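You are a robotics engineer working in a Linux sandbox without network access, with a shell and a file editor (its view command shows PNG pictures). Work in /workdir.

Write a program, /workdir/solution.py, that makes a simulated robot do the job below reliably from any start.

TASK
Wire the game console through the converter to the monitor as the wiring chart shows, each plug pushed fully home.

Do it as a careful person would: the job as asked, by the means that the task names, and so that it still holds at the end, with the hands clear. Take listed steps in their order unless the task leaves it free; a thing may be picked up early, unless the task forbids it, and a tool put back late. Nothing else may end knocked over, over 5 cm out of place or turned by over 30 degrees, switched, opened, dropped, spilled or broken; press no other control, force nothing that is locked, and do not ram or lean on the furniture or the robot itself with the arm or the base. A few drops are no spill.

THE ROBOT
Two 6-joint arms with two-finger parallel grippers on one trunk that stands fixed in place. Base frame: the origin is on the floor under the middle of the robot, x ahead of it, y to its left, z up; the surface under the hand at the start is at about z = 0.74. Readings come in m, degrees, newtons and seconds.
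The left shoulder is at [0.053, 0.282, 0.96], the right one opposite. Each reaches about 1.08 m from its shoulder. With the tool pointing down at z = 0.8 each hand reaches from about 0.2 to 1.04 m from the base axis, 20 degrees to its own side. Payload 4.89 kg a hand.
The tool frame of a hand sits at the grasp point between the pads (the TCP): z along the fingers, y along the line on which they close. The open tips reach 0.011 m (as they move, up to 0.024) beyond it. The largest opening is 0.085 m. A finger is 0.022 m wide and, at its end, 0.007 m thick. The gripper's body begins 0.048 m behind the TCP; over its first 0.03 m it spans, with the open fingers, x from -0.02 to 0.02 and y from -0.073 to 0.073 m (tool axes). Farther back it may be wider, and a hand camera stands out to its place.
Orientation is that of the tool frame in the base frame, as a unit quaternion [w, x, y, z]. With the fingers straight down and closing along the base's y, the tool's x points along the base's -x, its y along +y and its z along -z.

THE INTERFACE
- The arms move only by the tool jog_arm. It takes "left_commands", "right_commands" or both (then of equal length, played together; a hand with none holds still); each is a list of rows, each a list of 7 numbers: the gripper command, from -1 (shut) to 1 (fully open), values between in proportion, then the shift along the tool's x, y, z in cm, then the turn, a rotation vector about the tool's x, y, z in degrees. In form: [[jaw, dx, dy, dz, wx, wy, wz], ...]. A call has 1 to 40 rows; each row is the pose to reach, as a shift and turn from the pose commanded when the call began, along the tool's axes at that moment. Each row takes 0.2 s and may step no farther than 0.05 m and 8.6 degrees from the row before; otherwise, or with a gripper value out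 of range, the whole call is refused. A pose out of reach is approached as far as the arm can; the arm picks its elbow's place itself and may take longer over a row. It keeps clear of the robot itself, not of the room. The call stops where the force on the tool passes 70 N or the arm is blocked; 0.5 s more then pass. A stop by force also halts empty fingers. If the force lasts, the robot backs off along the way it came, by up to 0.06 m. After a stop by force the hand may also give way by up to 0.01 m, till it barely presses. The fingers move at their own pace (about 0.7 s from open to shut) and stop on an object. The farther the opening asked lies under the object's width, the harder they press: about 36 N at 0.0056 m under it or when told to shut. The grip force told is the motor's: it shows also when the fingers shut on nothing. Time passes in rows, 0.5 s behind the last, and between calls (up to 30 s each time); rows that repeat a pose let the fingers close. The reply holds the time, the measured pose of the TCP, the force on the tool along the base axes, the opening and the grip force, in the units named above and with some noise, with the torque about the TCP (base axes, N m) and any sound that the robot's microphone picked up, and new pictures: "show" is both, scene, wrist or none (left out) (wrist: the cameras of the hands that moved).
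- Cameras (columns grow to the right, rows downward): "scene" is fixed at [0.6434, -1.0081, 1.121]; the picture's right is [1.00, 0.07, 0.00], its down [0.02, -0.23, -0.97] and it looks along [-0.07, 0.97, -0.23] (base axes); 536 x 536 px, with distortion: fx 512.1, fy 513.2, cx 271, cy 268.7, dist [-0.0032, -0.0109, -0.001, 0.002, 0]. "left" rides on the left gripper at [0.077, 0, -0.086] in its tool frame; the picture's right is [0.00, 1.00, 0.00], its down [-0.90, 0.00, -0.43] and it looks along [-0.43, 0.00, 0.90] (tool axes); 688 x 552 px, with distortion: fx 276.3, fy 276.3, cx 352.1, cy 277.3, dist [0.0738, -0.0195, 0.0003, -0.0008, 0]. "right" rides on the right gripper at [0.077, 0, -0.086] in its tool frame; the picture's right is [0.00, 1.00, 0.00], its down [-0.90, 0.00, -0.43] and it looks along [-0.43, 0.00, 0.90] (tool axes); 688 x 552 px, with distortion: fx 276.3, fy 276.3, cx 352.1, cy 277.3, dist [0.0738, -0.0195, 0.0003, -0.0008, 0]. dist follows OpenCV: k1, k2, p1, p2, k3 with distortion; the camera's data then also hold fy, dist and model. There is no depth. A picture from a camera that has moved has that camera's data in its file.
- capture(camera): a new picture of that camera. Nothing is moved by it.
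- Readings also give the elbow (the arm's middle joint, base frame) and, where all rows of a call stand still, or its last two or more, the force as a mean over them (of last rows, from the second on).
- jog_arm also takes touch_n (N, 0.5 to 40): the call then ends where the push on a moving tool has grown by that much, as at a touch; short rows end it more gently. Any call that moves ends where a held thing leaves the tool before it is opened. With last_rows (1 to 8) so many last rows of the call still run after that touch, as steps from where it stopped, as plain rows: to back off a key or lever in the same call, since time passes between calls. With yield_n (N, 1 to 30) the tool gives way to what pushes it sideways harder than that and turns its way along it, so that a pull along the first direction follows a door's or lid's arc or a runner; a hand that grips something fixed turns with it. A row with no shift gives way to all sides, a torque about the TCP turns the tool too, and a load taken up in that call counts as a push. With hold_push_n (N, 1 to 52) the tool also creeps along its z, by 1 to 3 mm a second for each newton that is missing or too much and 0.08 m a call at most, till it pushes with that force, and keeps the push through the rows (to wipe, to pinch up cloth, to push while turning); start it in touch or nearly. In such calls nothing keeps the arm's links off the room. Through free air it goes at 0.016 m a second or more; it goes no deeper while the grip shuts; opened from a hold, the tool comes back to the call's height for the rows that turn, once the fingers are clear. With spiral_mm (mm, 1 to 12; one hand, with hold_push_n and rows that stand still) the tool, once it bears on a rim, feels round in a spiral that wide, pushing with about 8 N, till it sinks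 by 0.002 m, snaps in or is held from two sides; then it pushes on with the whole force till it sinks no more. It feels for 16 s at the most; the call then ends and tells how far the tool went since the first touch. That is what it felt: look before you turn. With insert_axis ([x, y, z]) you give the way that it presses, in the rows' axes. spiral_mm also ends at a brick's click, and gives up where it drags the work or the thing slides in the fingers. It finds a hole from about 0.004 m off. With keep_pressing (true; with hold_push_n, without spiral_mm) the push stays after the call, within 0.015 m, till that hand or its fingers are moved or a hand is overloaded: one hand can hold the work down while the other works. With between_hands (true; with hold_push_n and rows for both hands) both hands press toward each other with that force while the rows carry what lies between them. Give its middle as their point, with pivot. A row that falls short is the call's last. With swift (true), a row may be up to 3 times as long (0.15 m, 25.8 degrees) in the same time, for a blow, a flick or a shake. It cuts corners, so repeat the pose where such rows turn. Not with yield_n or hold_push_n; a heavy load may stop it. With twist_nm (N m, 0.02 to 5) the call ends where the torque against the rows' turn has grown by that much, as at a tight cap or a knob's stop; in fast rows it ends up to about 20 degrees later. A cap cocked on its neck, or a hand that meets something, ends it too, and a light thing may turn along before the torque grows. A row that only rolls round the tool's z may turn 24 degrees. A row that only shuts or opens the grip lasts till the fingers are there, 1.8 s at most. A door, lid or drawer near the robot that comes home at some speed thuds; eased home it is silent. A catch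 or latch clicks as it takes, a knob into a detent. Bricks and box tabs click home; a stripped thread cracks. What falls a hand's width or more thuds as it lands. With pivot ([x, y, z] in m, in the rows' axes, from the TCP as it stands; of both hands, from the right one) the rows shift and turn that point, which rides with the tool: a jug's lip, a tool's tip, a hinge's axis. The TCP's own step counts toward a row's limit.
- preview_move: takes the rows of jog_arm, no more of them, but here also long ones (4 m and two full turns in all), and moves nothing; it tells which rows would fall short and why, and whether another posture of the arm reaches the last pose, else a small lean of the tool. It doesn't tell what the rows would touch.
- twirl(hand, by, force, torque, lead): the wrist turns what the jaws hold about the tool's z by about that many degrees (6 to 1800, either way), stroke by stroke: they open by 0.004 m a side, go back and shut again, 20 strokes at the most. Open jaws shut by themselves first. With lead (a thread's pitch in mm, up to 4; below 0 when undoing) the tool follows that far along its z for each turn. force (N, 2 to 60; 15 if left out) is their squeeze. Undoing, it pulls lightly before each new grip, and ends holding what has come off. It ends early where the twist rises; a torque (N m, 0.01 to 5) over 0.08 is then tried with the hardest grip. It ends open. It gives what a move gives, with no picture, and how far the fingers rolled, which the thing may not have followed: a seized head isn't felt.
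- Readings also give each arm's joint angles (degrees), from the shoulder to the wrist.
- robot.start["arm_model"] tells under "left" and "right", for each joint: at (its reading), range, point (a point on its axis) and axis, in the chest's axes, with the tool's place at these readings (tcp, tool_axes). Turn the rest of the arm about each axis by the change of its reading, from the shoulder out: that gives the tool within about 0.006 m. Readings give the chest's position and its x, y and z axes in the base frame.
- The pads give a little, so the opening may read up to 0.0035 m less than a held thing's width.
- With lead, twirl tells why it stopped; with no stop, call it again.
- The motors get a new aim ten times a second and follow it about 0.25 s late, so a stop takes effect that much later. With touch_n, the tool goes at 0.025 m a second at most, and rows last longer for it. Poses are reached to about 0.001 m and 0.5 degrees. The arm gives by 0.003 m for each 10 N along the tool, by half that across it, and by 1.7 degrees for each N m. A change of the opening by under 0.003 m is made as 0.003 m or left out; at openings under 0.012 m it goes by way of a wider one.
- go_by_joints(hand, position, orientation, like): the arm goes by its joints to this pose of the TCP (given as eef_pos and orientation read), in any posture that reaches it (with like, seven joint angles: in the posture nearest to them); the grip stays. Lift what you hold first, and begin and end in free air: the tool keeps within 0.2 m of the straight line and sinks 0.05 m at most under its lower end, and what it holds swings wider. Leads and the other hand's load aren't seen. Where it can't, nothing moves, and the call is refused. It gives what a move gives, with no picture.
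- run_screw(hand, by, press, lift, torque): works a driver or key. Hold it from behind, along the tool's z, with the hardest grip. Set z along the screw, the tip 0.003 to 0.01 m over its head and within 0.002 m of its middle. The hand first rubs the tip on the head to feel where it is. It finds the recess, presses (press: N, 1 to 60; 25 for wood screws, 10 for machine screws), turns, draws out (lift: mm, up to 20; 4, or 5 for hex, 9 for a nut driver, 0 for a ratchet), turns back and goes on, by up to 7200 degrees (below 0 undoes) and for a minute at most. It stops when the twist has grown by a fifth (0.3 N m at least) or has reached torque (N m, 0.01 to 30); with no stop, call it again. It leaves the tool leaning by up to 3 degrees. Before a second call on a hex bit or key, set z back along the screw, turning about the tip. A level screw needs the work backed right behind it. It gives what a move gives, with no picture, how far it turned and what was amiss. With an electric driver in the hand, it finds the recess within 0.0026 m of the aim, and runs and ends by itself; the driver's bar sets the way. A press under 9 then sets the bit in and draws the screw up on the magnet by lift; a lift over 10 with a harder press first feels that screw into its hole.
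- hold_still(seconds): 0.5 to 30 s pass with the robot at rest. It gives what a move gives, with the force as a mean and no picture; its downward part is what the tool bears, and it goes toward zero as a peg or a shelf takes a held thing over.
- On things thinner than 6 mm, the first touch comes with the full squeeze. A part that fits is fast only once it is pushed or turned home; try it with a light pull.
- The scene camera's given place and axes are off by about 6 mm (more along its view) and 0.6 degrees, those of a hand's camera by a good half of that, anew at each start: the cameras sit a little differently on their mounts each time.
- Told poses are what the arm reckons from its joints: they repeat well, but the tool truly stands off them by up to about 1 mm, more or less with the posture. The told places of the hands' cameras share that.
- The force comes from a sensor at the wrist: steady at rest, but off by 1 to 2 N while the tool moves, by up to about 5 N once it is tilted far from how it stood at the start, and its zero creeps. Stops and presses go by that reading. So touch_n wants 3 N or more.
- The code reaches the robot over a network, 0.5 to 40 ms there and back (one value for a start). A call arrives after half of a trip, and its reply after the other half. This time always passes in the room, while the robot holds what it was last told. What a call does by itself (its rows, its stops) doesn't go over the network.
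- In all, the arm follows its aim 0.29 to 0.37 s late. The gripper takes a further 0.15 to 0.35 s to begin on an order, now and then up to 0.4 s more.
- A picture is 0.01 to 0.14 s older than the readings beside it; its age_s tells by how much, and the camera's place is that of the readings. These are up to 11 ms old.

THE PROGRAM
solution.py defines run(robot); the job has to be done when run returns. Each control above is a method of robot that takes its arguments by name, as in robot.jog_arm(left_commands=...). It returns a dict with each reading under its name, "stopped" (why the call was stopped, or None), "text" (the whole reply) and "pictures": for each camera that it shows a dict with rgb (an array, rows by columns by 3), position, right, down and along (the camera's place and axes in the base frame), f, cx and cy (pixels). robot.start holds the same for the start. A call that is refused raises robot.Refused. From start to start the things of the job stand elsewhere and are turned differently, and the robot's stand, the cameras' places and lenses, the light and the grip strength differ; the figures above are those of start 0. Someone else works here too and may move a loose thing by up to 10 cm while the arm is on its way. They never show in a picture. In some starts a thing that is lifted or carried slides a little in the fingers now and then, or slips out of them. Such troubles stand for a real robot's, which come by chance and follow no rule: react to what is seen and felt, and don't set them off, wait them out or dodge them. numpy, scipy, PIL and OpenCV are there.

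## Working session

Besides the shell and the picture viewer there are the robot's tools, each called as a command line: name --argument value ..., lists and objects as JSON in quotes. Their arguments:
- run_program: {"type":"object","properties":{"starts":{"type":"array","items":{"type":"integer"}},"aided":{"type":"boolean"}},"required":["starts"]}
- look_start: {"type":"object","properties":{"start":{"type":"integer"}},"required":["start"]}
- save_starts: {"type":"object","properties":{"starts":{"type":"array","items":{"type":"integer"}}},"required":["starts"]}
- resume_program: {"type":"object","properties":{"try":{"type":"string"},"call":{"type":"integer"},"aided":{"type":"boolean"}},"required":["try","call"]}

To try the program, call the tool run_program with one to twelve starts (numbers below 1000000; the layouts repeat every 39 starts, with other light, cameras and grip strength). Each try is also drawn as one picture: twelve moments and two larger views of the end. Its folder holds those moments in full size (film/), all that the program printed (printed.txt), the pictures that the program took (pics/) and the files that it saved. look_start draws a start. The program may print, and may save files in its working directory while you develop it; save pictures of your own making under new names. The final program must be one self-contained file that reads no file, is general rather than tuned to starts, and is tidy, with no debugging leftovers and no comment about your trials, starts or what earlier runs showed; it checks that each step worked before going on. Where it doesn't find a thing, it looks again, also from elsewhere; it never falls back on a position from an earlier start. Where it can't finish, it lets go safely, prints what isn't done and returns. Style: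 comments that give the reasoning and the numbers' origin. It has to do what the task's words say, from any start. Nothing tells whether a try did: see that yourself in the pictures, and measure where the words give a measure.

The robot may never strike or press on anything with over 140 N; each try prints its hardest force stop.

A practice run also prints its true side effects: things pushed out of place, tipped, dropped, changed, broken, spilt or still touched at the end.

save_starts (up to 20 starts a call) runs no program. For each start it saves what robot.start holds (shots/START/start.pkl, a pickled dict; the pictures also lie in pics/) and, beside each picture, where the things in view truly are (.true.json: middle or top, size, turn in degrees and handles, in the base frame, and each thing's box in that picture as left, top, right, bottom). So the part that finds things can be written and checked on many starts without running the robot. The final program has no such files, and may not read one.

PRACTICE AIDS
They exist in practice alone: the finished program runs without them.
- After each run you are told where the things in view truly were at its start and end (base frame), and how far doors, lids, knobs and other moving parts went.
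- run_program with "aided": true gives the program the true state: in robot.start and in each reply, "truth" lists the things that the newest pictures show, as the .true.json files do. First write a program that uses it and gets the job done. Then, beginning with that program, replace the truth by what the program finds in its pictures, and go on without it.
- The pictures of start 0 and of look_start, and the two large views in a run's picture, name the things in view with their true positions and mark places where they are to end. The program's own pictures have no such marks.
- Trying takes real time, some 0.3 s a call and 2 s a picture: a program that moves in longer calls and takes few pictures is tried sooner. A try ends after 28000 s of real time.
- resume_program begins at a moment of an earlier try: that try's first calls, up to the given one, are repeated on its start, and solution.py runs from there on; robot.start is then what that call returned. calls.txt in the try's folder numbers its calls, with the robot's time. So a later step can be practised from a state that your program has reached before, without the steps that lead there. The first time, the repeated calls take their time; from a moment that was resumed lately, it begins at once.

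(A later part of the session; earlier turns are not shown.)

```bash
cd /workdir && sed -n 315,550p src/p5_job.py
```

```text
        """The shortest slide of the monitor to its right that frees its sockets. On
        the way it is turned into line as far as two fingers can, 0.3 degrees a mm."""
        converter, depth = self.devices[CONVERTER], MONITOR.boxes[0][3]
        path = [self.devices[MONITOR]]
        while self.access(path[-1]) < 12 and len(path) < 30:
            last = path[-1]
            middle = last.point(5, 0, depth / 2)
            for angle in (np.clip(wrap(converter.heading - last.heading), -1.5, 1.5), 0):
                heading = last.heading + angle
                step = replace(last, origin=middle - depth / 2 * ahead(heading), heading=heading)
                if converter.distance(step.point(np.arange(-114, 115, 4), 0)).min() > 4:
                    break
            path.append(step)
        return path

    def make_room(self):
        """Where the monitor stands behind the converter, slide it out sideways,
        with both fingertips against the side of its base."""
        opening, lean = 70, 18   # the lean keeps the hand off the screen

        def against(monitor, roll, gap=0):
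            skew = np.degrees(np.arctan(np.sin(np.radians(lean)) * np.tan(np.radians(roll))))
            pose = Pose(UP, monitor.heading - 90 - skew, lean, roll)   # both tips touch at once
            return replace(pose, place=monitor.point(-114 - gap, 34, 62) - pose.axes @ [-11, 0, tip_reach(opening)])

        for _ in range(3):
            if self.access(self.devices[MONITOR]) > 3:
                return
            path = self.slide_path()
            for arm, roll in itertools.product(self.arms, (0, 10, 20, 30)):   # a roll lengthens the reach
                start = against(path[0], roll, 12)
                if self.room(start, opening) > 2 and self.reaches(arm, start, start.moved(up=70), against(path[-1], roll)):
                    break
            else:
                raise Setback('the hand cannot get beside the monitor')
            self.use(arm)
            self.travel(start.moved(up=70), opening)
            if arm.move(arm.near(start), step=10, touch_n=8):
                arm.move(*(arm.near(against(monitor, roll, -3)) for monitor in path), step=6, touch_n=38)
            # The fingertips tell how far the monitor has come; a picture then tells it exactly.
            self.devices[MONITOR] = min(path, key=lambda m: np.linalg.norm(against(m, roll).place - arm.pose.place))
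            arm.move(arm.aim.moved(-15), arm.aim.moved(-15, 0, 80))
            view = self.look_from(Pose(self.devices[MONITOR].point(0, 200, -130), path[-1].heading, 20))
            if view is None or not self.refit(view, MONITOR):
                raise Setback('the monitor is not where it was pushed to')
            self.note_plugs(view)

    # -- the loose plugs

    def bench(self):
        return replace(self.devices[CONVERTER], model=BENCH)

    def hidden(self, view):
        """Where devices and the plugs in them stand in a picture."""
        plugs = view.cover([part for port in self.seated for part in self.seated_plug(port).parts()])
        return self.behind_devices(view) | grown(plugs, 3)

    def note_plugs(self, view):
        """Replace what is known of loose plugs by what a picture shows."""
        hidden = self.hidden(view)
        sure = (view.clear & ~hidden).astype(np.float32)
        seen = find_plugs(view, hidden, self.bench())
        kept = [plug for plug in self.loose if sample(sure, view.project(plug.parts()[0])).mean() < 0.9]
        self.loose = distinct(seen + kept)
        return seen

    def forget(self, plug):
        self.loose = [p for p in self.loose
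                      if p.kind is not plug.kind or np.linalg.norm(p.middle - plug.middle) > plug.kind.width]

    def needed(self, kind):
        return sum(port.socket.kind is kind and port not in self.seated for port in ORDER)

    def candidates(self, kind):
        """The loose plugs of a kind: the likeliest ones, as many as are still needed.
        A raised bend of cord can pass for a plug until the fingers have tried it."""
        def doubt(plug):
            return 0.15 * sum(np.linalg.norm(plug.middle - dud) < 25 for dud in self.duds) - plug.score

        return sorted((plug for plug in self.loose if plug.kind is kind), key=doubt)[:self.needed(kind)]

    def survey(self, kinds):
        """Look over the bench before the devices until the plugs of these kinds are clear."""
        row = self.devices[CONVERTER]
        for along, out, height, swing in ((0, 150, 270, 0), (190, 110, 210, 0), (-170, 110, 210, 0),
                                          (140, 230, 200, 20), (-120, 230, 200, -20),
                                          (260, 40, 250, -30), (-260, 120, 230, 50)):
            if all(sum(plug.score > 0.66 for plug in self.candidates(kind)) == self.needed(kind) for kind in kinds):
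                return
            view = self.look_from(Pose(row.point(along, height, -out), row.heading + swing, 10))
            if view is not None:
                self.note_plugs(view)

    def plug_for(self, port):
        """The loose plug meant for a port. Of two like plugs, the one on the left, seen
        from the cord, goes to the left socket, so that the lead does not cross itself."""
        plugs = self.candidates(port.socket.kind)
        if len(plugs) == 2:
            pointing = bearing(ahead(plugs[0].heading) + ahead(plugs[1].heading))
            plugs.sort(key=lambda plug: -plug.front @ ahead(pointing + 90))
            return plugs[PORTS[port.socket.kind.colour].index(port)]
        return plugs[0] if plugs else None

    def buries(self, port, plug):
        """How surely a loose plug would come to lie under the plug in a port or its cord."""
        device = self.devices[port.model]
        aside, _, depth = (plug.middle - device.mouth(port.socket)) @ device.axes.T
        return ramp(abs(aside), 65, 40) * ramp(-depth, 200, 100)

    # -- taking a plug

    def plan(self, plug, port, margin=2.0):
        """An arm and a hold that suit both the plug and its socket, or None. A lean
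        lengthens the reach, but leaves less of the pads on the plug."""
        for leans in ((0, 10, 20), (30,)):
            for arm, lean in itertools.product(self.arms, leans):
                hold = Hold.planned(plug.kind, lean)
                grasp, home = hold.pose(plug), hold.pose(self.seated_plug(port))
                if (self.room(grasp, plug.kind.width + SLACK) > margin
                        and self.reaches(arm, home.moved(8), grasp, grasp.moved(up=60))):
                    return arm, hold
        return None

    def inspect(self, plug, arms):
        """Look closely at a plug from above and behind, with the fingers set to take it."""
        opening, grasp = plug.kind.width + SLACK, Hold.planned(plug.kind, 0).pose(plug)
        for left, arm, lean, up, forward in itertools.product((0, 40, -40, 80, -80), arms, (0, 15),
                                                              (65, 90, 130), (35, 10, 60, -15)):
            pose = replace(grasp, lean=lean).moved(forward, left, up)
            if self.room(pose, opening) > 8 and self.reaches(arm, pose):
                self.use(arm)
                self.travel(pose, opening)
                return arm.look()
        raise Setback('the hand cannot get above the plug')

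    def suits(self, plug, port):
        """Whether a plug would lie well on the bench, and where the hand gets at it."""
        ends = plug.point(np.array([plug.kind.tip + 5, -plug.kind.length - 12]))
        around = at_height(plug.middle, TABLE) + 35 * np.array([ahead(a) for a in range(0, 360, 45)])
        return (self.bench().distance(around).max() < 1
                and all(device.distance(ends).min() > 5 for device in self.devices.values())
                and self.plan(plug, port, 6) is not None)

    def pinch_poses(self, clutter):
        """The arms and poses that can pinch a lead, the best first, each with the width between
        the fingers. Fingers that lean, roll or stand askew to the lead get closer to a device."""
        options = []
        for pinch, lean, skew, roll in itertools.product(clutter.pinches(), (0, 15, -15, 30, -30),
                                                         (0, 30, -30, 45, -45), (0, 8, -8, 15, -15)):
            if abs(roll) > pinch.play or skew and pinch.width > 8:   # wide parts want the pads square
                continue
            width = pinch.width + 0.25 * abs(skew)
            cost = pinch.penalty + abs(lean) + abs(skew) + 2.5 * abs(roll)
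            cost += clutter.under_fingers(pinch.place, pinch.heading + skew, width) * (1 if pinch.gap else 3)
            for (number, arm), heading in itertools.product(enumerate(self.arms), pinch.heading + skew + np.array([0, 180])):
                pose = fingertips_at(pinch.place + 0.2 * lean * ahead(heading), heading, lean, width,
                                     max(pinch.gap - 0.1 * abs(lean) - 0.3 * abs(roll), 0), roll)
                options.append((cost + 15 * number, arm, pose, width))
        for _, arm, pose, width in sorted(options, key=lambda option: option[0]):
            if self.room(pose, width + SLACK) > 1 and self.reaches(arm, pose, pose.moved(up=60)):
                yield arm, pose, width

    def plan_fetch(self, clutter, port):
        """The arm, the pinch's pose and width, and the shift that bring a plug out from
        among other leads or from beside a device, or None."""
        shifts = (shift for shift in clutter.free_shifts() if self.suits(clutter.plug.shifted(shift), port))
        pinches = list(itertools.islice(self.pinch_poses(clutter), 12))
        for shift, (arm, pose, width) in itertools.product(itertools.islice(shifts, 12), pinches):
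            way = [replace(pose, place=pose.place + share * shift) for share in (1.0, 0.3, 0.6)]
            if all(self.room(p, width + SLACK) > 0 for p in way) and self.reaches(arm, way[0]):
                return arm, pose, width, shift
        return None

    def take(self, pose, width):
        """Bring the fingers down round something of this width, and shut them."""
        arm = self.arm
        self.travel(pose.moved(up=16), width + SLACK)
        pose = arm.near(pose)
        arm.move(pose, step=4, touch_n=7)
        if np.linalg.norm(arm.pose.place - pose.place) > 3:
            arm.move(arm.aim.moved(up=60))
            raise Setback('the fingers did not get down round the lead')
        arm.grip(0)

    def fetch(self, arm, pose, width, shift):
        """Pinch a lead, lift it over the cords that lie about, and put it down a shift away."""
        self.use(arm)
        self.take(pose, width)
        low = arm.aim
        if arm.opening > 1.5:
            arm.move(low.moved(up=10), replace(low, place=low.place + shift + 10 * UP), step=10, touch_n=7)
            arm.move(replace(arm.aim, place=at_height(arm.aim.place, low.place[2])), step=4, touch_n=6)
        self.let_go(max(width, arm.opening))

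    def approach(self, port):
        """Find the plug for a port and, if cords or a device are in the way of the fingers,
        fetch it to a free place. Returns it, the hold and whether cords are still near."""
        self.survey([port.socket.kind])
        fetches = 0
        for _ in range(9):
            known = self.plug_for(port)
            if known is None:
                raise Setback('its plug is not in sight')
            plan = self.plan(known, port)
            view = self.inspect(known, plan[:1] if plan else self.arms)
            self.forget(known)
            plug = next((p for p in self.note_plugs(view) if p.kind is known.kind and abs(wrap(p.heading - known.heading)) < 25
                         and np.linalg.norm(p.middle - known.middle) < 20), None)
            if plug is None:
                continue
            plan, clutter = self.plan(plug, port), Clutter(plug, view, self.hidden(view))
            crowded = clutter.round_grip(plug) > 13
            fetch = self.plan_fetch(clutter, port) if not plan or crowded and fetches < 3 else None
            if fetch:
                self.fetch(*fetch)
                self.forget(plug)
                self.loose.append(plug.shifted(fetch[-1]))
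                fetches += 1
            elif not plan:
                raise Setback('the hand cannot get at its plug')
            elif plan[0] is self.arm:
                return plug, plan[1], crowded
        raise Setback('its plug does not come to lie free')

    def holds(self, kind):
        """The pads give by up to a millimetre; a cord caught with the plug adds more than two."""
        return -2.5 < self.arm.opening - kind.width < 1.5

    def pick(self, port):
        """Grip the plug for a port where it lies. Returns the hold."""
        plug, hold, crowded = self.approach(port)
        arm, kind = self.arm, plug.kind
        self.take(hold.pose(plug), kind.width)
        gripped = arm.pose
        if arm.opening > kind.width / 2 and not crowded:
            # Its stiff cord can hold a plug tilted. It turns in the pads from 8 N on, and lies flat at 22 N.
```

```bash
cd /workdir && cat src/p2_things.py; cat sm; cat src/xh.py; cat tools/sub.py; cat tools/lay.py; ls runs | tail -20
```

```text
# ----------------------------------------------------------------- the things

@dataclass(frozen=True)
class Kind:
    """A kind of plug. Its frame sits in the middle of the body's front face,
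    with x towards the metal tip."""
    name: str
    colour: str
    width: float
    height: float
    straight: float    # length of the body with parallel sides
    length: float      # of the whole body, which tapers behind that
    tail: float        # width at the body's rear end
    tip: float         # length of the metal tip
    mouth: tuple       # width and height of the socket that takes it
    round: bool = False

    def section(self, x, width, height):
        if self.round or width < 8:
            corners = np.array([ahead(a)[:2] for a in range(0, 360, 30)])
        else:   # flat bodies have bevelled edges
            corners = np.vstack([lattice([-1, 1], [-0.7, 0.7]), lattice([-0.88, 0.88], [-1, 1])])
        return np.c_[np.full(len(corners), x), corners * [width / 2, height / 2]]

    def parts(self):
        """The body and the sleeve round the cord, as convex parts."""
        body = [self.section(0, self.width, self.height),
                self.section(-self.straight, self.width, self.height),
                self.section(-self.length, self.tail, 0.75 * self.height)]
        sleeve = [self.section(-self.length, 6.5, 6.5), self.section(-self.length - 12, 4, 4)]
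        return [np.vstack(body), np.vstack(sleeve)]


VIDEO = Kind('video', 'blue', 34, 15, 26, 37, 20, 6.5, (17.5, 8.5))
JACK = Kind('sound', 'green', 11.3, 11.3, 24, 30, 8.5, 13.7, (4, 4), round=True)
BARREL = Kind('round power', 'red', 11.3, 11.3, 24, 30, 8.5, 9, (6.3, 6.3), round=True)
USB = Kind('flat power', 'red', 17, 10, 21.5, 30.5, 9.5, 8.5, (12.5, 5))
SCREEN = Kind('screen', 'black', 21, 11, 21.5, 30.5, 12, 8.3, (14.7, 5))
KINDS = (VIDEO, JACK, BARREL, USB, SCREEN)
COLOURS = ('blue', 'green', 'red', 'black')


@dataclass(frozen=True)
class Socket:
    label: str
    offset: float        # to the right of the front's middle
    label_width: float
    kind: Kind


@dataclass(frozen=True)
class Model:
    """A device: the sockets on its front and the boxes that it fills, each as
    (left, right, front, back, top) from the middle of the front's foot."""
    name: str
    sockets: tuple
    boxes: tuple


SOCKET_HEIGHT, LABEL_HEIGHT, LETTER_SIZE = 34.3, 48.5, 5.6   # above the bench
CONSOLE = Model('console', (Socket('PHONES', -62.3, 34.3, JACK),
                            Socket('SOUND OUT', -8.0, 44.2, JACK),
                            Socket('VIDEO OUT', 56.0, 44.0, VIDEO)),
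                ((-100, 100, 0, 250, 69),))
CONVERTER = Model('converter', (Socket('VIDEO IN', -50.2, 35.5, VIDEO),
                                Socket('5 V IN', 5.7, 22.7, BARREL),
                                Socket('SCREEN OUT', 53.7, 44.2, SCREEN)),
                  ((-85, 85, 0, 101, 63), (-35, 50, 45, 82, 80), (-97, 97, -2, 112, 12)))
MONITOR = Model('monitor', (Socket('5 V OUT', -84.0, 32.0, USB),
                            Socket('INPUT A', -28.0, 32.6, SCREEN),
                            Socket('INPUT B', 28.0, 32.6, SCREEN),
                            Socket('SOUND IN', 84.0, 39.0, JACK)),
                ((-114, 114, 0, 150, 62), (-114, 114, 90, 150, 226)))
MODELS = (CONSOLE, CONVERTER, MONITOR)
# The converter is screwed to the bench, so the bench's top and the wall behind
# it (with a light switch that stands out) are boxes measured from the converter.
BENCH = Model('bench', (), ((-355, 385, -305, 335, 0),))
WALL = Model('wall', (), ((-1500, 1500, 320, 900, 1500),))

# The wiring chart, a row for each lead.
CHART = {'blue': ((CONSOLE, 'VIDEO OUT'), (CONVERTER, 'VIDEO IN')),
         'green': ((CONSOLE, 'SOUND OUT'), (MONITOR, 'SOUND IN')),
         'red': ((CONVERTER, '5 V IN'), (MONITOR, '5 V OUT')),
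         'black': ((CONVERTER, 'SCREEN OUT'), (MONITOR, 'INPUT B'))}


@dataclass(eq=False)
class Device:
    """Where a device stands: the middle of its front's foot, and the heading
    in which plugs go in."""
    model: Model
    origin: np.ndarray
    heading: float
    score: float = 0.0   # how well the front matched when last seen
    shown: float = 0.0   # and how much of it was in view

    @property
    def axes(self):
        """To the right, up and into the device, one to a row."""
        return np.array([ahead(self.heading - 90), UP, ahead(self.heading)])

    def point(self, right, height, depth=0.0):
        return self.origin + np.stack(np.broadcast_arrays(right, height, depth), -1) @ self.axes

    def mouth(self, socket):
        return self.point(socket.offset, SOCKET_HEIGHT)

    def bounds(self):
        return [(np.array([left, 0, front]), np.array([right, top, back]))
                for left, right, front, back, top in self.model.boxes]

    def distance(self, points):
        """How far points lie from the device (0 inside it)."""
        local = (points - self.origin) @ self.axes.T
        return np.min([np.linalg.norm(local - np.clip(local, low, high), axis=-1) for low, high in self.bounds()], 0)

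    def hides(self, view, margin=2.0):
        """Mask of the pixels whose rays meet the device."""
        start = (view.place - self.origin) @ self.axes.T
        pace = 1 / (self.axes @ view.all_rays.T + 1e-9)
        mask = False
        for low, high in self.bounds():
            a, b = (low - margin - start)[:, None] * pace, (high + margin - start)[:, None] * pace
            mask = mask | (np.maximum(np.minimum(a, b).max(0), 0) < np.maximum(a, b).min(0))
        return mask.reshape(view.shape)


@dataclass(eq=False)
class Plug:
    """Where a plug is: the middle of its body's front face and its heading."""
    kind: Kind
    front: np.ndarray
    heading: float
    score: float = 0.0

    def point(self, forward, left=0.0):
        axes = np.array([ahead(self.heading), ahead(self.heading + 90)])
        return self.front + np.stack(np.broadcast_arrays(forward, left), -1) @ axes

    @property
    def middle(self):
        return self.point(-self.kind.length / 2)

    def shifted(self, shift):
        return replace(self, front=self.front + shift)

    def parts(self):
        return [self.front + part @ turn('z', self.heading).T for part in self.kind.parts()]
#!/usr/bin/env python3
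# sm RUN...: one-line story of a run
import sys,re,glob,os
runs=[os.path.basename(r) for a in sys.argv[1:] for r in sorted(glob.glob(f'/workdir/runs/{a}'))]
for run in runs:
    parts=[[0,'',[]]]
    for l in open(f'/workdir/runs/{run}/log.txt'):
        out=parts[-1][2]
        m=re.match(r'\[(\d+) t\d+\] +(.*)',l)
        if not m:
            if 'Error' in l: out.append(l.strip())
            continue
        n,t=m.groups()
        if t.startswith('next_port'): w=t.split('-> ')[1].split(); parts.append([n,f'{w[0][:4]}.'+''.join(w[1:])[:5],[]])
        elif t.startswith('VIEW') and 'inspect' in t: out.append('v'+t.split()[1])
        elif t.startswith('clutter'):
            if int(t.split()[-1])>13: out.append('c'+t.split()[-1])
        elif t.startswith('plan_fetch'): out.append('nofetch' if t.endswith('None') else 'FETCH')
        elif t.startswith('push') and t.endswith('False'): out.append('nosnap')
        elif t.startswith('jab'): out.append('jab'+t.split('-> ')[1][0])
        elif t.startswith('PRINT'): out.append('['+t[6:].split(': ',1)[-1].replace('the ','')+']')
        elif t.startswith('see_to'): out.append(f'{n}SEE'+t[7:].split('->')[0])
        elif t.startswith('check'): out.append('check'+t.split('-> ')[1][0])
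        elif t.startswith('jog'):
            for k in ('spiral',"pop",'thud','leant','blocked','passed','SHORT'):
                if k in t: out.append(f'{k}@{n}!')
    txt=[]; last=None; rep=0
    for n,name,out in parts:
        key=(name,re.sub(r'\d+','',' '.join(out)))
        if key==last: txt.append('+'); continue
        last=key
        if all(re.fullmatch(r'v\d+',o) for o in out) and len(out)<3: txt.append(name[:2+len(name)//2] and '|'+name)
        else: txt.append(f'|{n} {name} '+' '.join(out))
    s=int(run.split('start')[1])
    print(f'{s}({s%39}):',' '.join(txt).replace('+ +','++').replace('+ +','++'))

# experiment harness for resumed runs
class _R:
    def __init__(s, robot, start): s.r = robot; s.start = start
    def __getattr__(s, n): return getattr(s.r, n)
def resumed(robot, layout, runname, view):
    J = Wiring(_R(robot, _pk.load(open(f'/workdir/shots/{layout}/start.pkl', 'rb'))))
    d = _pk.load(open(f'/workdir/runs/{runname}/views.pkl', 'rb'))[view]
    for a in J.arms:
        a.read(robot.start); a.aim = a.pose = a.unwrapped(a.pose); a.jaw = 1.0 if a.opening > 84 else 2 * a.opening / 85 - 1
        if a.side == d['side']: J.arm = a; a.mount = d['mount']; a.open_pictures *= 4
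    J.devices = {m: Device(m, o, h) for n, o, h in d['devices'] for m in MODELS if m.name == n}
    J.seated = {p for p in ORDER if str(p) in d['seated']}
    return J
def sub(f,a,b):
    f='/workdir/src/'+f; s=open(f).read(); assert s.count(a)==1,(f,a,s.count(a)); open(f,'w').write(s.replace(a,b))
def between(f,a,b,new):
    f='/workdir/src/'+f; s=open(f).read(); i=s.index(a); j=s.index(b,i) if b else len(s); open(f,'w').write(s[:i]+new+s[j:])
from ds import *
TR=load('view/TR.pkl'); DEV=load('view/DEV.pkl')
class R: start=None
def world(s):
    R.start=load(f'shots/{s}/start.pkl'); W=Wiring(R)
    o,h=DEV[s][:2]
    if s==14: o,h=np.array([711,24.3,740]),0
    W.devices={CONVERTER:Device(CONVERTER,at_height(o,740),h)}
    plugs=[]
    for t in TR[s]:
        n=t['name']; c=1000*np.array(t['centre']); hd=t.get('yaw',0)+90
        if n=='game console': W.devices[CONSOLE]=Device(CONSOLE,at_height(c-125*ahead(hd),740),hd)
        if n=='rig monitor': W.devices[MONITOR]=Device(MONITOR,at_height(c-75*ahead(hd),740),hd)
        if n.endswith('plug'):
            k={'video':VIDEO,'sound':JACK,'screen':SCREEN}.get(n.split()[0]) or (USB if t['size'][0]>.015 else BARREL)
            plugs.append(Plug(k,at_height(c+k.length/2*ahead(hd),740+k.height/2),hd)); plugs[-1].t=t
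    if MONITOR in W.devices and W.access(W.devices[MONITOR])<3: W.devices[MONITOR]=W.slide_path()[-1]
    return W,plugs
021_start12
021_start14
021_start20
021_start22
021_start30
021_start34
021_start35
021_start36
021_start7
022_start34
023_start12
024_start39
024_start51
024_start66
024_start69
024_start73
024_start76
025_start76
026_start66
027_start12
```

```bash
cd /workdir && ./sm '024*'; for r in 024_start39 024_start66; do echo $r; grep -n "touch_n': 7.0\|touch_n': 15" runs/$r/log.txt | grep -v "\]   jog . [1-6] " | grep -i "touch\|push" | grep "grown\|met\|touch" | awk 'length>150' | cut -c1-190 | head -24; done
```

```text
39(0):  |moni.SOUND |cons.SOUND |cons.VIDEO |50 conv.VIDEO v8 c358 FETCH v9 c23 [cord is caught] |74 conv.VIDEO v11 v12 c17 FETCH v13 c26 FETCH [fingers did not get down round lead] |90 conv.VIDEO v14 c28 FETCH [fingers did not get down round lead] ++ |105 moni.INPUT v17 spiral@119! c17 [plug did not find socket] |moni.INPUT |144 conv.SCREE v23 c83 FETCH v24 |168 moni.5VOUT v26 c34 FETCH v27 [plug slipped in fingers] |moni.5VOUT |conv.5VIN |219 conv.VIDEO v33 checkT
51(12):  |moni.SOUND |cons.SOUND |cons.VIDEO |52 conv.VIDEO v9 spiral@65! |68 moni.INPUT v11 FETCH v12 v13 |96 conv.SCREE v15 c42 FETCH v16 |moni.5VOUT |135 conv.5VIN v20 v21 checkT
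66(27):  |moni.SOUND |22 cons.VIDEO v5 spiral@35! nosnap jabF jabT SHORT@45! SHORT@46! |46 cons.SOUND v7 [device is no longer there] |cons.SOUND |conv.VIDEO |93 moni.INPUT v15 FETCH v16 c102 [plug slipped in fingers] |119 moni.INPUT v19 c145 [plug slipped in fingers] |134 moni.INPUT v22 [fingers did not close on plug] |142 moni.5VOUT v23 c53 FETCH v24 |conv.5VIN |conv.SCREE |198 moni.INPUT v31 v32 c69 FETCH v33 [fingers did not close on plug] |217 moni.INPUT v34 [fingers did not close on plug] +++++ |265 None. [no plug in monitor INPUT B]
69(30):  |11 moni.SOUND v3 FETCH v4 v5 FETCH v6 FETCH v7 |59 cons.SOUND SHORT@61! [hand did not arrive] + |62 cons.VIDEO v9 FETCH v10 |87 cons.SOUND SHORT@89! [hand did not arrive] ++ |conv.VIDEO |109 moni.INPUT v15 FETCH v16 |conv.SCREE |moni.5VOUT |165 conv.5VIN v22 spiral@178! |182 cons.SOUND SHORT@184! [hand did not arrive] ++++ |188 None. [no plug in console SOUND OUT]
73(34):  |5 moni.SOUND v2 FETCH [there is no clear way for arm] ++++ |11 moni.5VOUT v7 [plug slipped in fingers] |conv.VIDEO |37 cons.VIDEO v10 FETCH [fingers did not get down round lead] |42 cons.VIDEO v11 FETCH v12 FETCH v13 |75 cons.SOUND SHORT@77! [hand did not arrive] ++++ |81 moni.INPUT SHORT@82! SHORT@83! [an arm did not get out of way] |83 moni.INPUT v15 c23 FETCH v16 c18 FETCH v17 c30 FETCH v18 c19 |127 conv.SCREE v20 [hand cannot get above plug] |129 moni.5VOUT v21 c116 FETCH v22 |conv.5VIN |conv.SCREE |189 moni.SOUND v30 FETCH [there is no clear way for arm] ++++ |196 cons.SOUND [there is no clear way for arm] ++++ |196 None. [no plug in monitor SOUND IN, console SOUND OUT]
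76(37):  |7 moni.SOUND SHORT@9! [hand did not arrive] ++++ |13 cons.VIDEO SHORT@14! [an arm did not get out of way] ++ |16 cons.SOUND SHORT@17! [hand did not arrive] |17 cons.VIDEO SHORT@18! [an arm did not get out of way] |18 cons.SOUND SHORT@19! [hand did not arrive] |19 cons.VIDEO SHORT@20! [an arm did not get out of way] |20 cons.SOUND SHORT@21! [hand did not arrive] ++ |conv.VIDEO |39 moni.INPUT v5 [plug slipped in fingers] |54 conv.5VIN v8 c80 FETCH v9 |conv.SCREE |93 moni.5VOUT v13 c140 FETCH v14 |117 moni.INPUT v16 [hand cannot get above plug] |119 moni.INPUT [hand cannot get above plug] ++ |119 moni.SOUND SHORT@121! [hand did not arrive] ++++ |125 cons.VIDEO SHORT@126! [an arm did not get out of way] +++ |129 cons.SOUND SHORT@130! [hand did not arrive] |130 cons.VIDEO SHORT@131! [an arm did not get out of way] |131 cons.SOUND SHORT@132! [hand did not arrive] +++ |135 moni.INPUT [hand cannot get above plug] ++++ |135 None. SHORT@136! SHORT@137! [no plug in monitor SOUND IN, console VIDEO OUT, console SOUND OUT, monitor INPUT B]
024_start39
117:[67 t177]   jog r 17 {'touch_n': 7.0} P[604.9, 28.8, 838.3] h15.8 l8.4 F [-0.8, 2.6, -2.4] w 34.0 the force on the tool changed by as much as was asked; the commanded p  
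118:[68 t180]   jog r 7 {'touch_n': 15.0} P[632.9, 4.4, 837.7] h39.1 l11.5 F [0.9, 8.4, -3.5] w 34.8 the force on the tool changed by as much as was asked; the commanded p  
400:[228 t542]   jog r 24 {'touch_n': 7.0} P[562.2, -48.0, 834.5] h-133.0 l-0.2 F [-1.5, -5.3, -3.4] w 34.0 the force on the tool changed by as much as was asked; the commanded p  
024_start66
```

```bash
cd /workdir && ./lg 024_start39 62 73 170; echo; ./lg 024_start39 222 236 170; echo; ./lg 024_start66 28 36 170;  echo; ./lg 024_start66 106 118 170; cat src/x8.py
```

```text
[62] r 7 P[546,27,782.5] h-58.9 l0.2 F [-0,-0,-0.7] w 44.0 
[63] r 5 T7 P[546,27,766.4] h-58.9 l0.2 F [-0,0,0.6] w 44.0 
[64] r 1 P[546,27,766.5] h-58.9 l0.2 F [-0,0,0.5] w 34.0 
[65] r 10 T25 P[547,28,762.9] h-59.0 l-0.1 F [0,0,-0.9] w 34.0 TOUCH
[65] pick -> H(video l0 [-15,0,15.4])
[66] r 3 T7 P[545,27,825.2] h-59.0 l-0.1 F [-1,0,-2.2] w 34.0 
[67] r 17 T7 P[604,28,838.3] h15.8 l8.4 F [-0,2,-2.4] w 34.0 TOUCH
[68] r 7 T15 P[632,4,837.7] h39.1 l11.5 F [0,8,-3.5] w 34.8 TOUCH
[69] r 5 T10 P[580,-18,838.4] h42.6 l3.3 F [3,8,-3.9] w 34.8 TOUCH
[70] VIEW 10 lay_down
[70] clutter <video [592,-7.0] h43 s1.00> 23
[71] r 7 T10 P[613,-28,840.9] h43.2 l2.2 F [0,2,-1.8] w 38.8 TOUCH
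[72] r 21 T6 P[613,-30,794.6] h43.2 l2.0 F [-0,0,2.8] w 38.8 TOUCH
[73] r 1 P[612,-29,793.7] h43.2 l2.0 F [-0,1,-0.5] w 43.6 

[222] VIEW 33 inspect
[222] note_plugs -> (<video [554,-63.1] h-134 s0.93>)
[222] clutter <video [554,-63.1] h-134 s0.93> 0
[222] approach -> (<video [554,-63.1] h-134 s0.93> H(video l0 [-15,0,19.0]) False)
[223] r 5 P[564,-51,782.6] h-134.4 l0.3 F [0,-0,-0.1] w 44.4 
[224] r 5 T7 P[564,-52,766.8] h-134.4 l0.3 F [-0,0,0.3] w 44.4 
[225] r 1 P[564,-52,766.9] h-134.1 l0.3 F [0,0,-0.3] w 34.0 
[226] r 10 T25 P[565,-51,764.6] h-133.9 l-0.5 F [-0,-0,-0.8] w 34.0 TOUCH
[226] pick -> H(video l0 [-15,0,17.0])
[227] r 3 T7 P[563,-49,822.9] h-133.3 l0.1 F [-0,-3,-2.7] w 34.0 TOUCH
[228] r 24 T7 P[562,-48,834.5] h-133.0 l-0.2 F [-1,-5,-3.4] w 34.0 TOUCH
[229] r 24 T15 P[593,32,841.1] h29.7 l11.1 F [-0,0,-1.7] w 34.4 
[230] r 4 T15 P[596,40,836.9] h44.8 l12.2 F [-0,0,-0.7] w 34.4 
[231] r 4 T15 P[630,26,836.5] h44.7 l12.2 F [0,2,-1.2] w 34.4 
[232] VIEW 34 aim_at
[232] offset -> (0.66 -0.96 0.34)
[232] refit <converter [696,23.0] h45.1 s0.95 v0.74> -> True <converter [696,23.6] h44.4 s0.95 v0.35>
[232] aim_at -> P[650,48,791.3] h44.4 l0.0
[233] r 4 P[641,39,791.9] h44.6 l0.1 F [-0,0,-1.0] w 34.4 
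[234] r 9 P[647,44,790.7] h44.5 l-0.4 F [-9,0,-1.1] w 34.4 
[234] enter -> P[650,48,791.3] h44.4 l0.0
[235] r 8 T25 P[651,49,790.7] h44.8 l-0.4 F [-19,1,1.3] w 34.0 {'heard': 'snap'} 
[235] push -> True
[236] r 2 P[651,49,790.5] h44.9 l0.2 F [-6,2,-2.7] w 34.0 

[28] r 10 T25 P[707,0,766.8] h-78.9 l-0.2 F [0,0,2.1] w 34.0 TOUCH
[28] pick -> H(video l0 [-14,0,19.3])
[29] r 3 T7 P[706,1,823.8] h-78.9 l-0.1 F [-0,0,-1.6] w 34.0 
[30] r 19 T7 P[635,126,838.1] h39.0 l11.8 F [0,0,-0.8] w 34.0 
[31] VIEW 6 aim_at
[31] offset -> (0.65 -0.12 0.19)
[31] refit <console [633,197.0] h39.3 s0.98 v1.00> -> True <console [633,196.7] h39.4 s0.96 v0.46>
[31] aim_at -> P[657,144,793.6] h39.4 l0.0
[32] r 4 P[647,136,793.4] h39.5 l-0.0 F [-0,0,-0.4] w 34.0 
[33] r 9 P[653,140,793.2] h39.4 l-0.8 F [-13,-0,3.6] w 34.0 
[34] r 2 P[653,140,793.0] h39.5 l-0.3 F [-3,0,0.9] w 34.0 
[35] r 5 {'hold_push_n': 12,'spiral_mm': 4,'insert_axis': [-1,0,0.0]} P[653,143,797.0] h39.4 l-1.9 F [-7,-4,-12.5] w 34.0 {'the right tool went since the first touch': [0
[35] enter -> P[656,145,796.5] h39.4 l0.0
[36] r 9 T25 P[661,150,796.9] h39.4 l0.7 F [-9,-4,-12.9] w 34.0 
[36] push -> False

[106] VIEW 16 inspect
[106] note_plugs -> (<screen [741,-53.6] h160 s0.93> <screen [759,-95.9] h151 s0.88>)
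[106] clutter <screen [741,-53.6] h160 s0.93> 0
[106] approach -> (<screen [741,-53.6] h160 s0.93> H(screen l10 [-14,0,25.6]) False)
[107] r 6 P[759,-59,784.1] h160.0 l10.0 F [-0,0,0.6] w 31.2 
[108] r 5 T7 P[759,-59,768.3] h160.0 l9.9 F [-0,0,0.6] w 31.2 
[109] r 1 P[759,-59,768.2] h160.0 l10.2 F [-0,0,0.6] w 21.2 
[110] r 10 T25 P[760,-59,768.2] h160.0 l10.2 F [-0,0,3.9] w 21.2 TOUCH
[110] pick -> H(screen l10 [-14,0,25.7])
[111] r 3 T7 P[759,-60,824.1] h160.0 l10.2 F [-0,0,-0.7] w 21.2 
[112] r 18 T7 P[931,-173,842.3] h45.1 l12.4 F [0,0,-0.3] w 21.2 
[113] VIEW 17 aim_at
[113] offset -> (0.54 2.65 -0.28)
[114] r 3 T10 P[876,-229,842.2] h45.1 l10.2 F [0,0,-1.0] w 20.8 
[115] VIEW 18 lay_down
[115] clutter <screen [889,-215.9] h45 s1.00> 102
[116] r 4 T10 P[858,-199,793.3] h45.1 l10.1 F [0,-0,-0.4] w 20.8 
[117] r 8 T6 P[858,-199,768.8] h45.1 l10.1 F [0,-0,0.0] w 20.8 
[118] r 1 P[858,-199,768.8] h45.1 l10.1 F [0,-0,-0.1] w 30.8 
def _t(arm, name):
    arm.look(); T = [t for t in arm.reply.get('truth') or [] if 'plug' in t['name'] and name in t['name']]
    t = min(T, key=lambda t: np.linalg.norm(1000 * np.array(t['centre'][:2]) - arm.pose.place[:2])); log('truth', {k: v for k, v in t.items() if k not in ('box', 'name', 'corners')}); return t
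def _roll(J, kind, name, angle):
    arm = J.arm; p = arm.aim; centre = at_height(p.place, TABLE + (kind.height if arm.opening > kind.height + 3 else kind.width) / 2)
    local = (centre - p.place) @ p.axes
    q = replace(p, roll=angle); q = replace(q, place=centre + 22 * UP - q.axes @ local)
    arm.move(p.moved(up=22), q); arm.move(q.moved(up=-22), step=2, touch_n=5); _t(arm, name)
    w = arm.opening; arm.move(arm.aim.moved(up=2)); arm.grip(w + 8); _t(arm, name)
    arm.move(replace(arm.aim, place=arm.aim.place - 40 * arm.aim.axes[:, 2]), step=10); arm.move(p.moved(30, 0, 65), opening=kind.width + SLACK)
    return _t(arm, name)
def _run(robot):
    J = Wiring(robot); J.spared = J.seated
    J.find_devices(); J.make_room(); J.survey(KINDS)
    for port, name in ((PORTS['red'][1], 'power'), (PORTS['black'][0], 'screen')):
        kind = port.socket.kind
        hold = J.pick(port); arm = J.arm; h = arm.aim.heading; sg = 1
        arm.move(arm.aim.moved(up=15)); arm.move(arm.aim.moved(40, 0, 0)); arm.move(arm.aim.moved(up=-15), step=3, touch_n=8)
        for k in range(3):
            t = _roll(J, kind, name, 60 if k == 0 else 50)
            c = 1000 * np.array(t['centre']); hd = h + (t['yaw'] + 90 - h + 90) % 180 - 90
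            plug = Plug(kind, at_height(c + 14.5 * ahead(hd), TABLE + kind.height / 2), hd, 1.0)
            if k and t['foot_top_z'][1] < 0.754: break
            J.take(Hold.planned(kind, 0).pose(plug), kind.width)
        J.note_plugs(arm.look()); J.approach = lambda port: (plug, Hold.planned(kind, 0), False)
        try: J.connect(port)
        except Setback as e: log('SET', e)
        _t(arm, name); del J.approach
```

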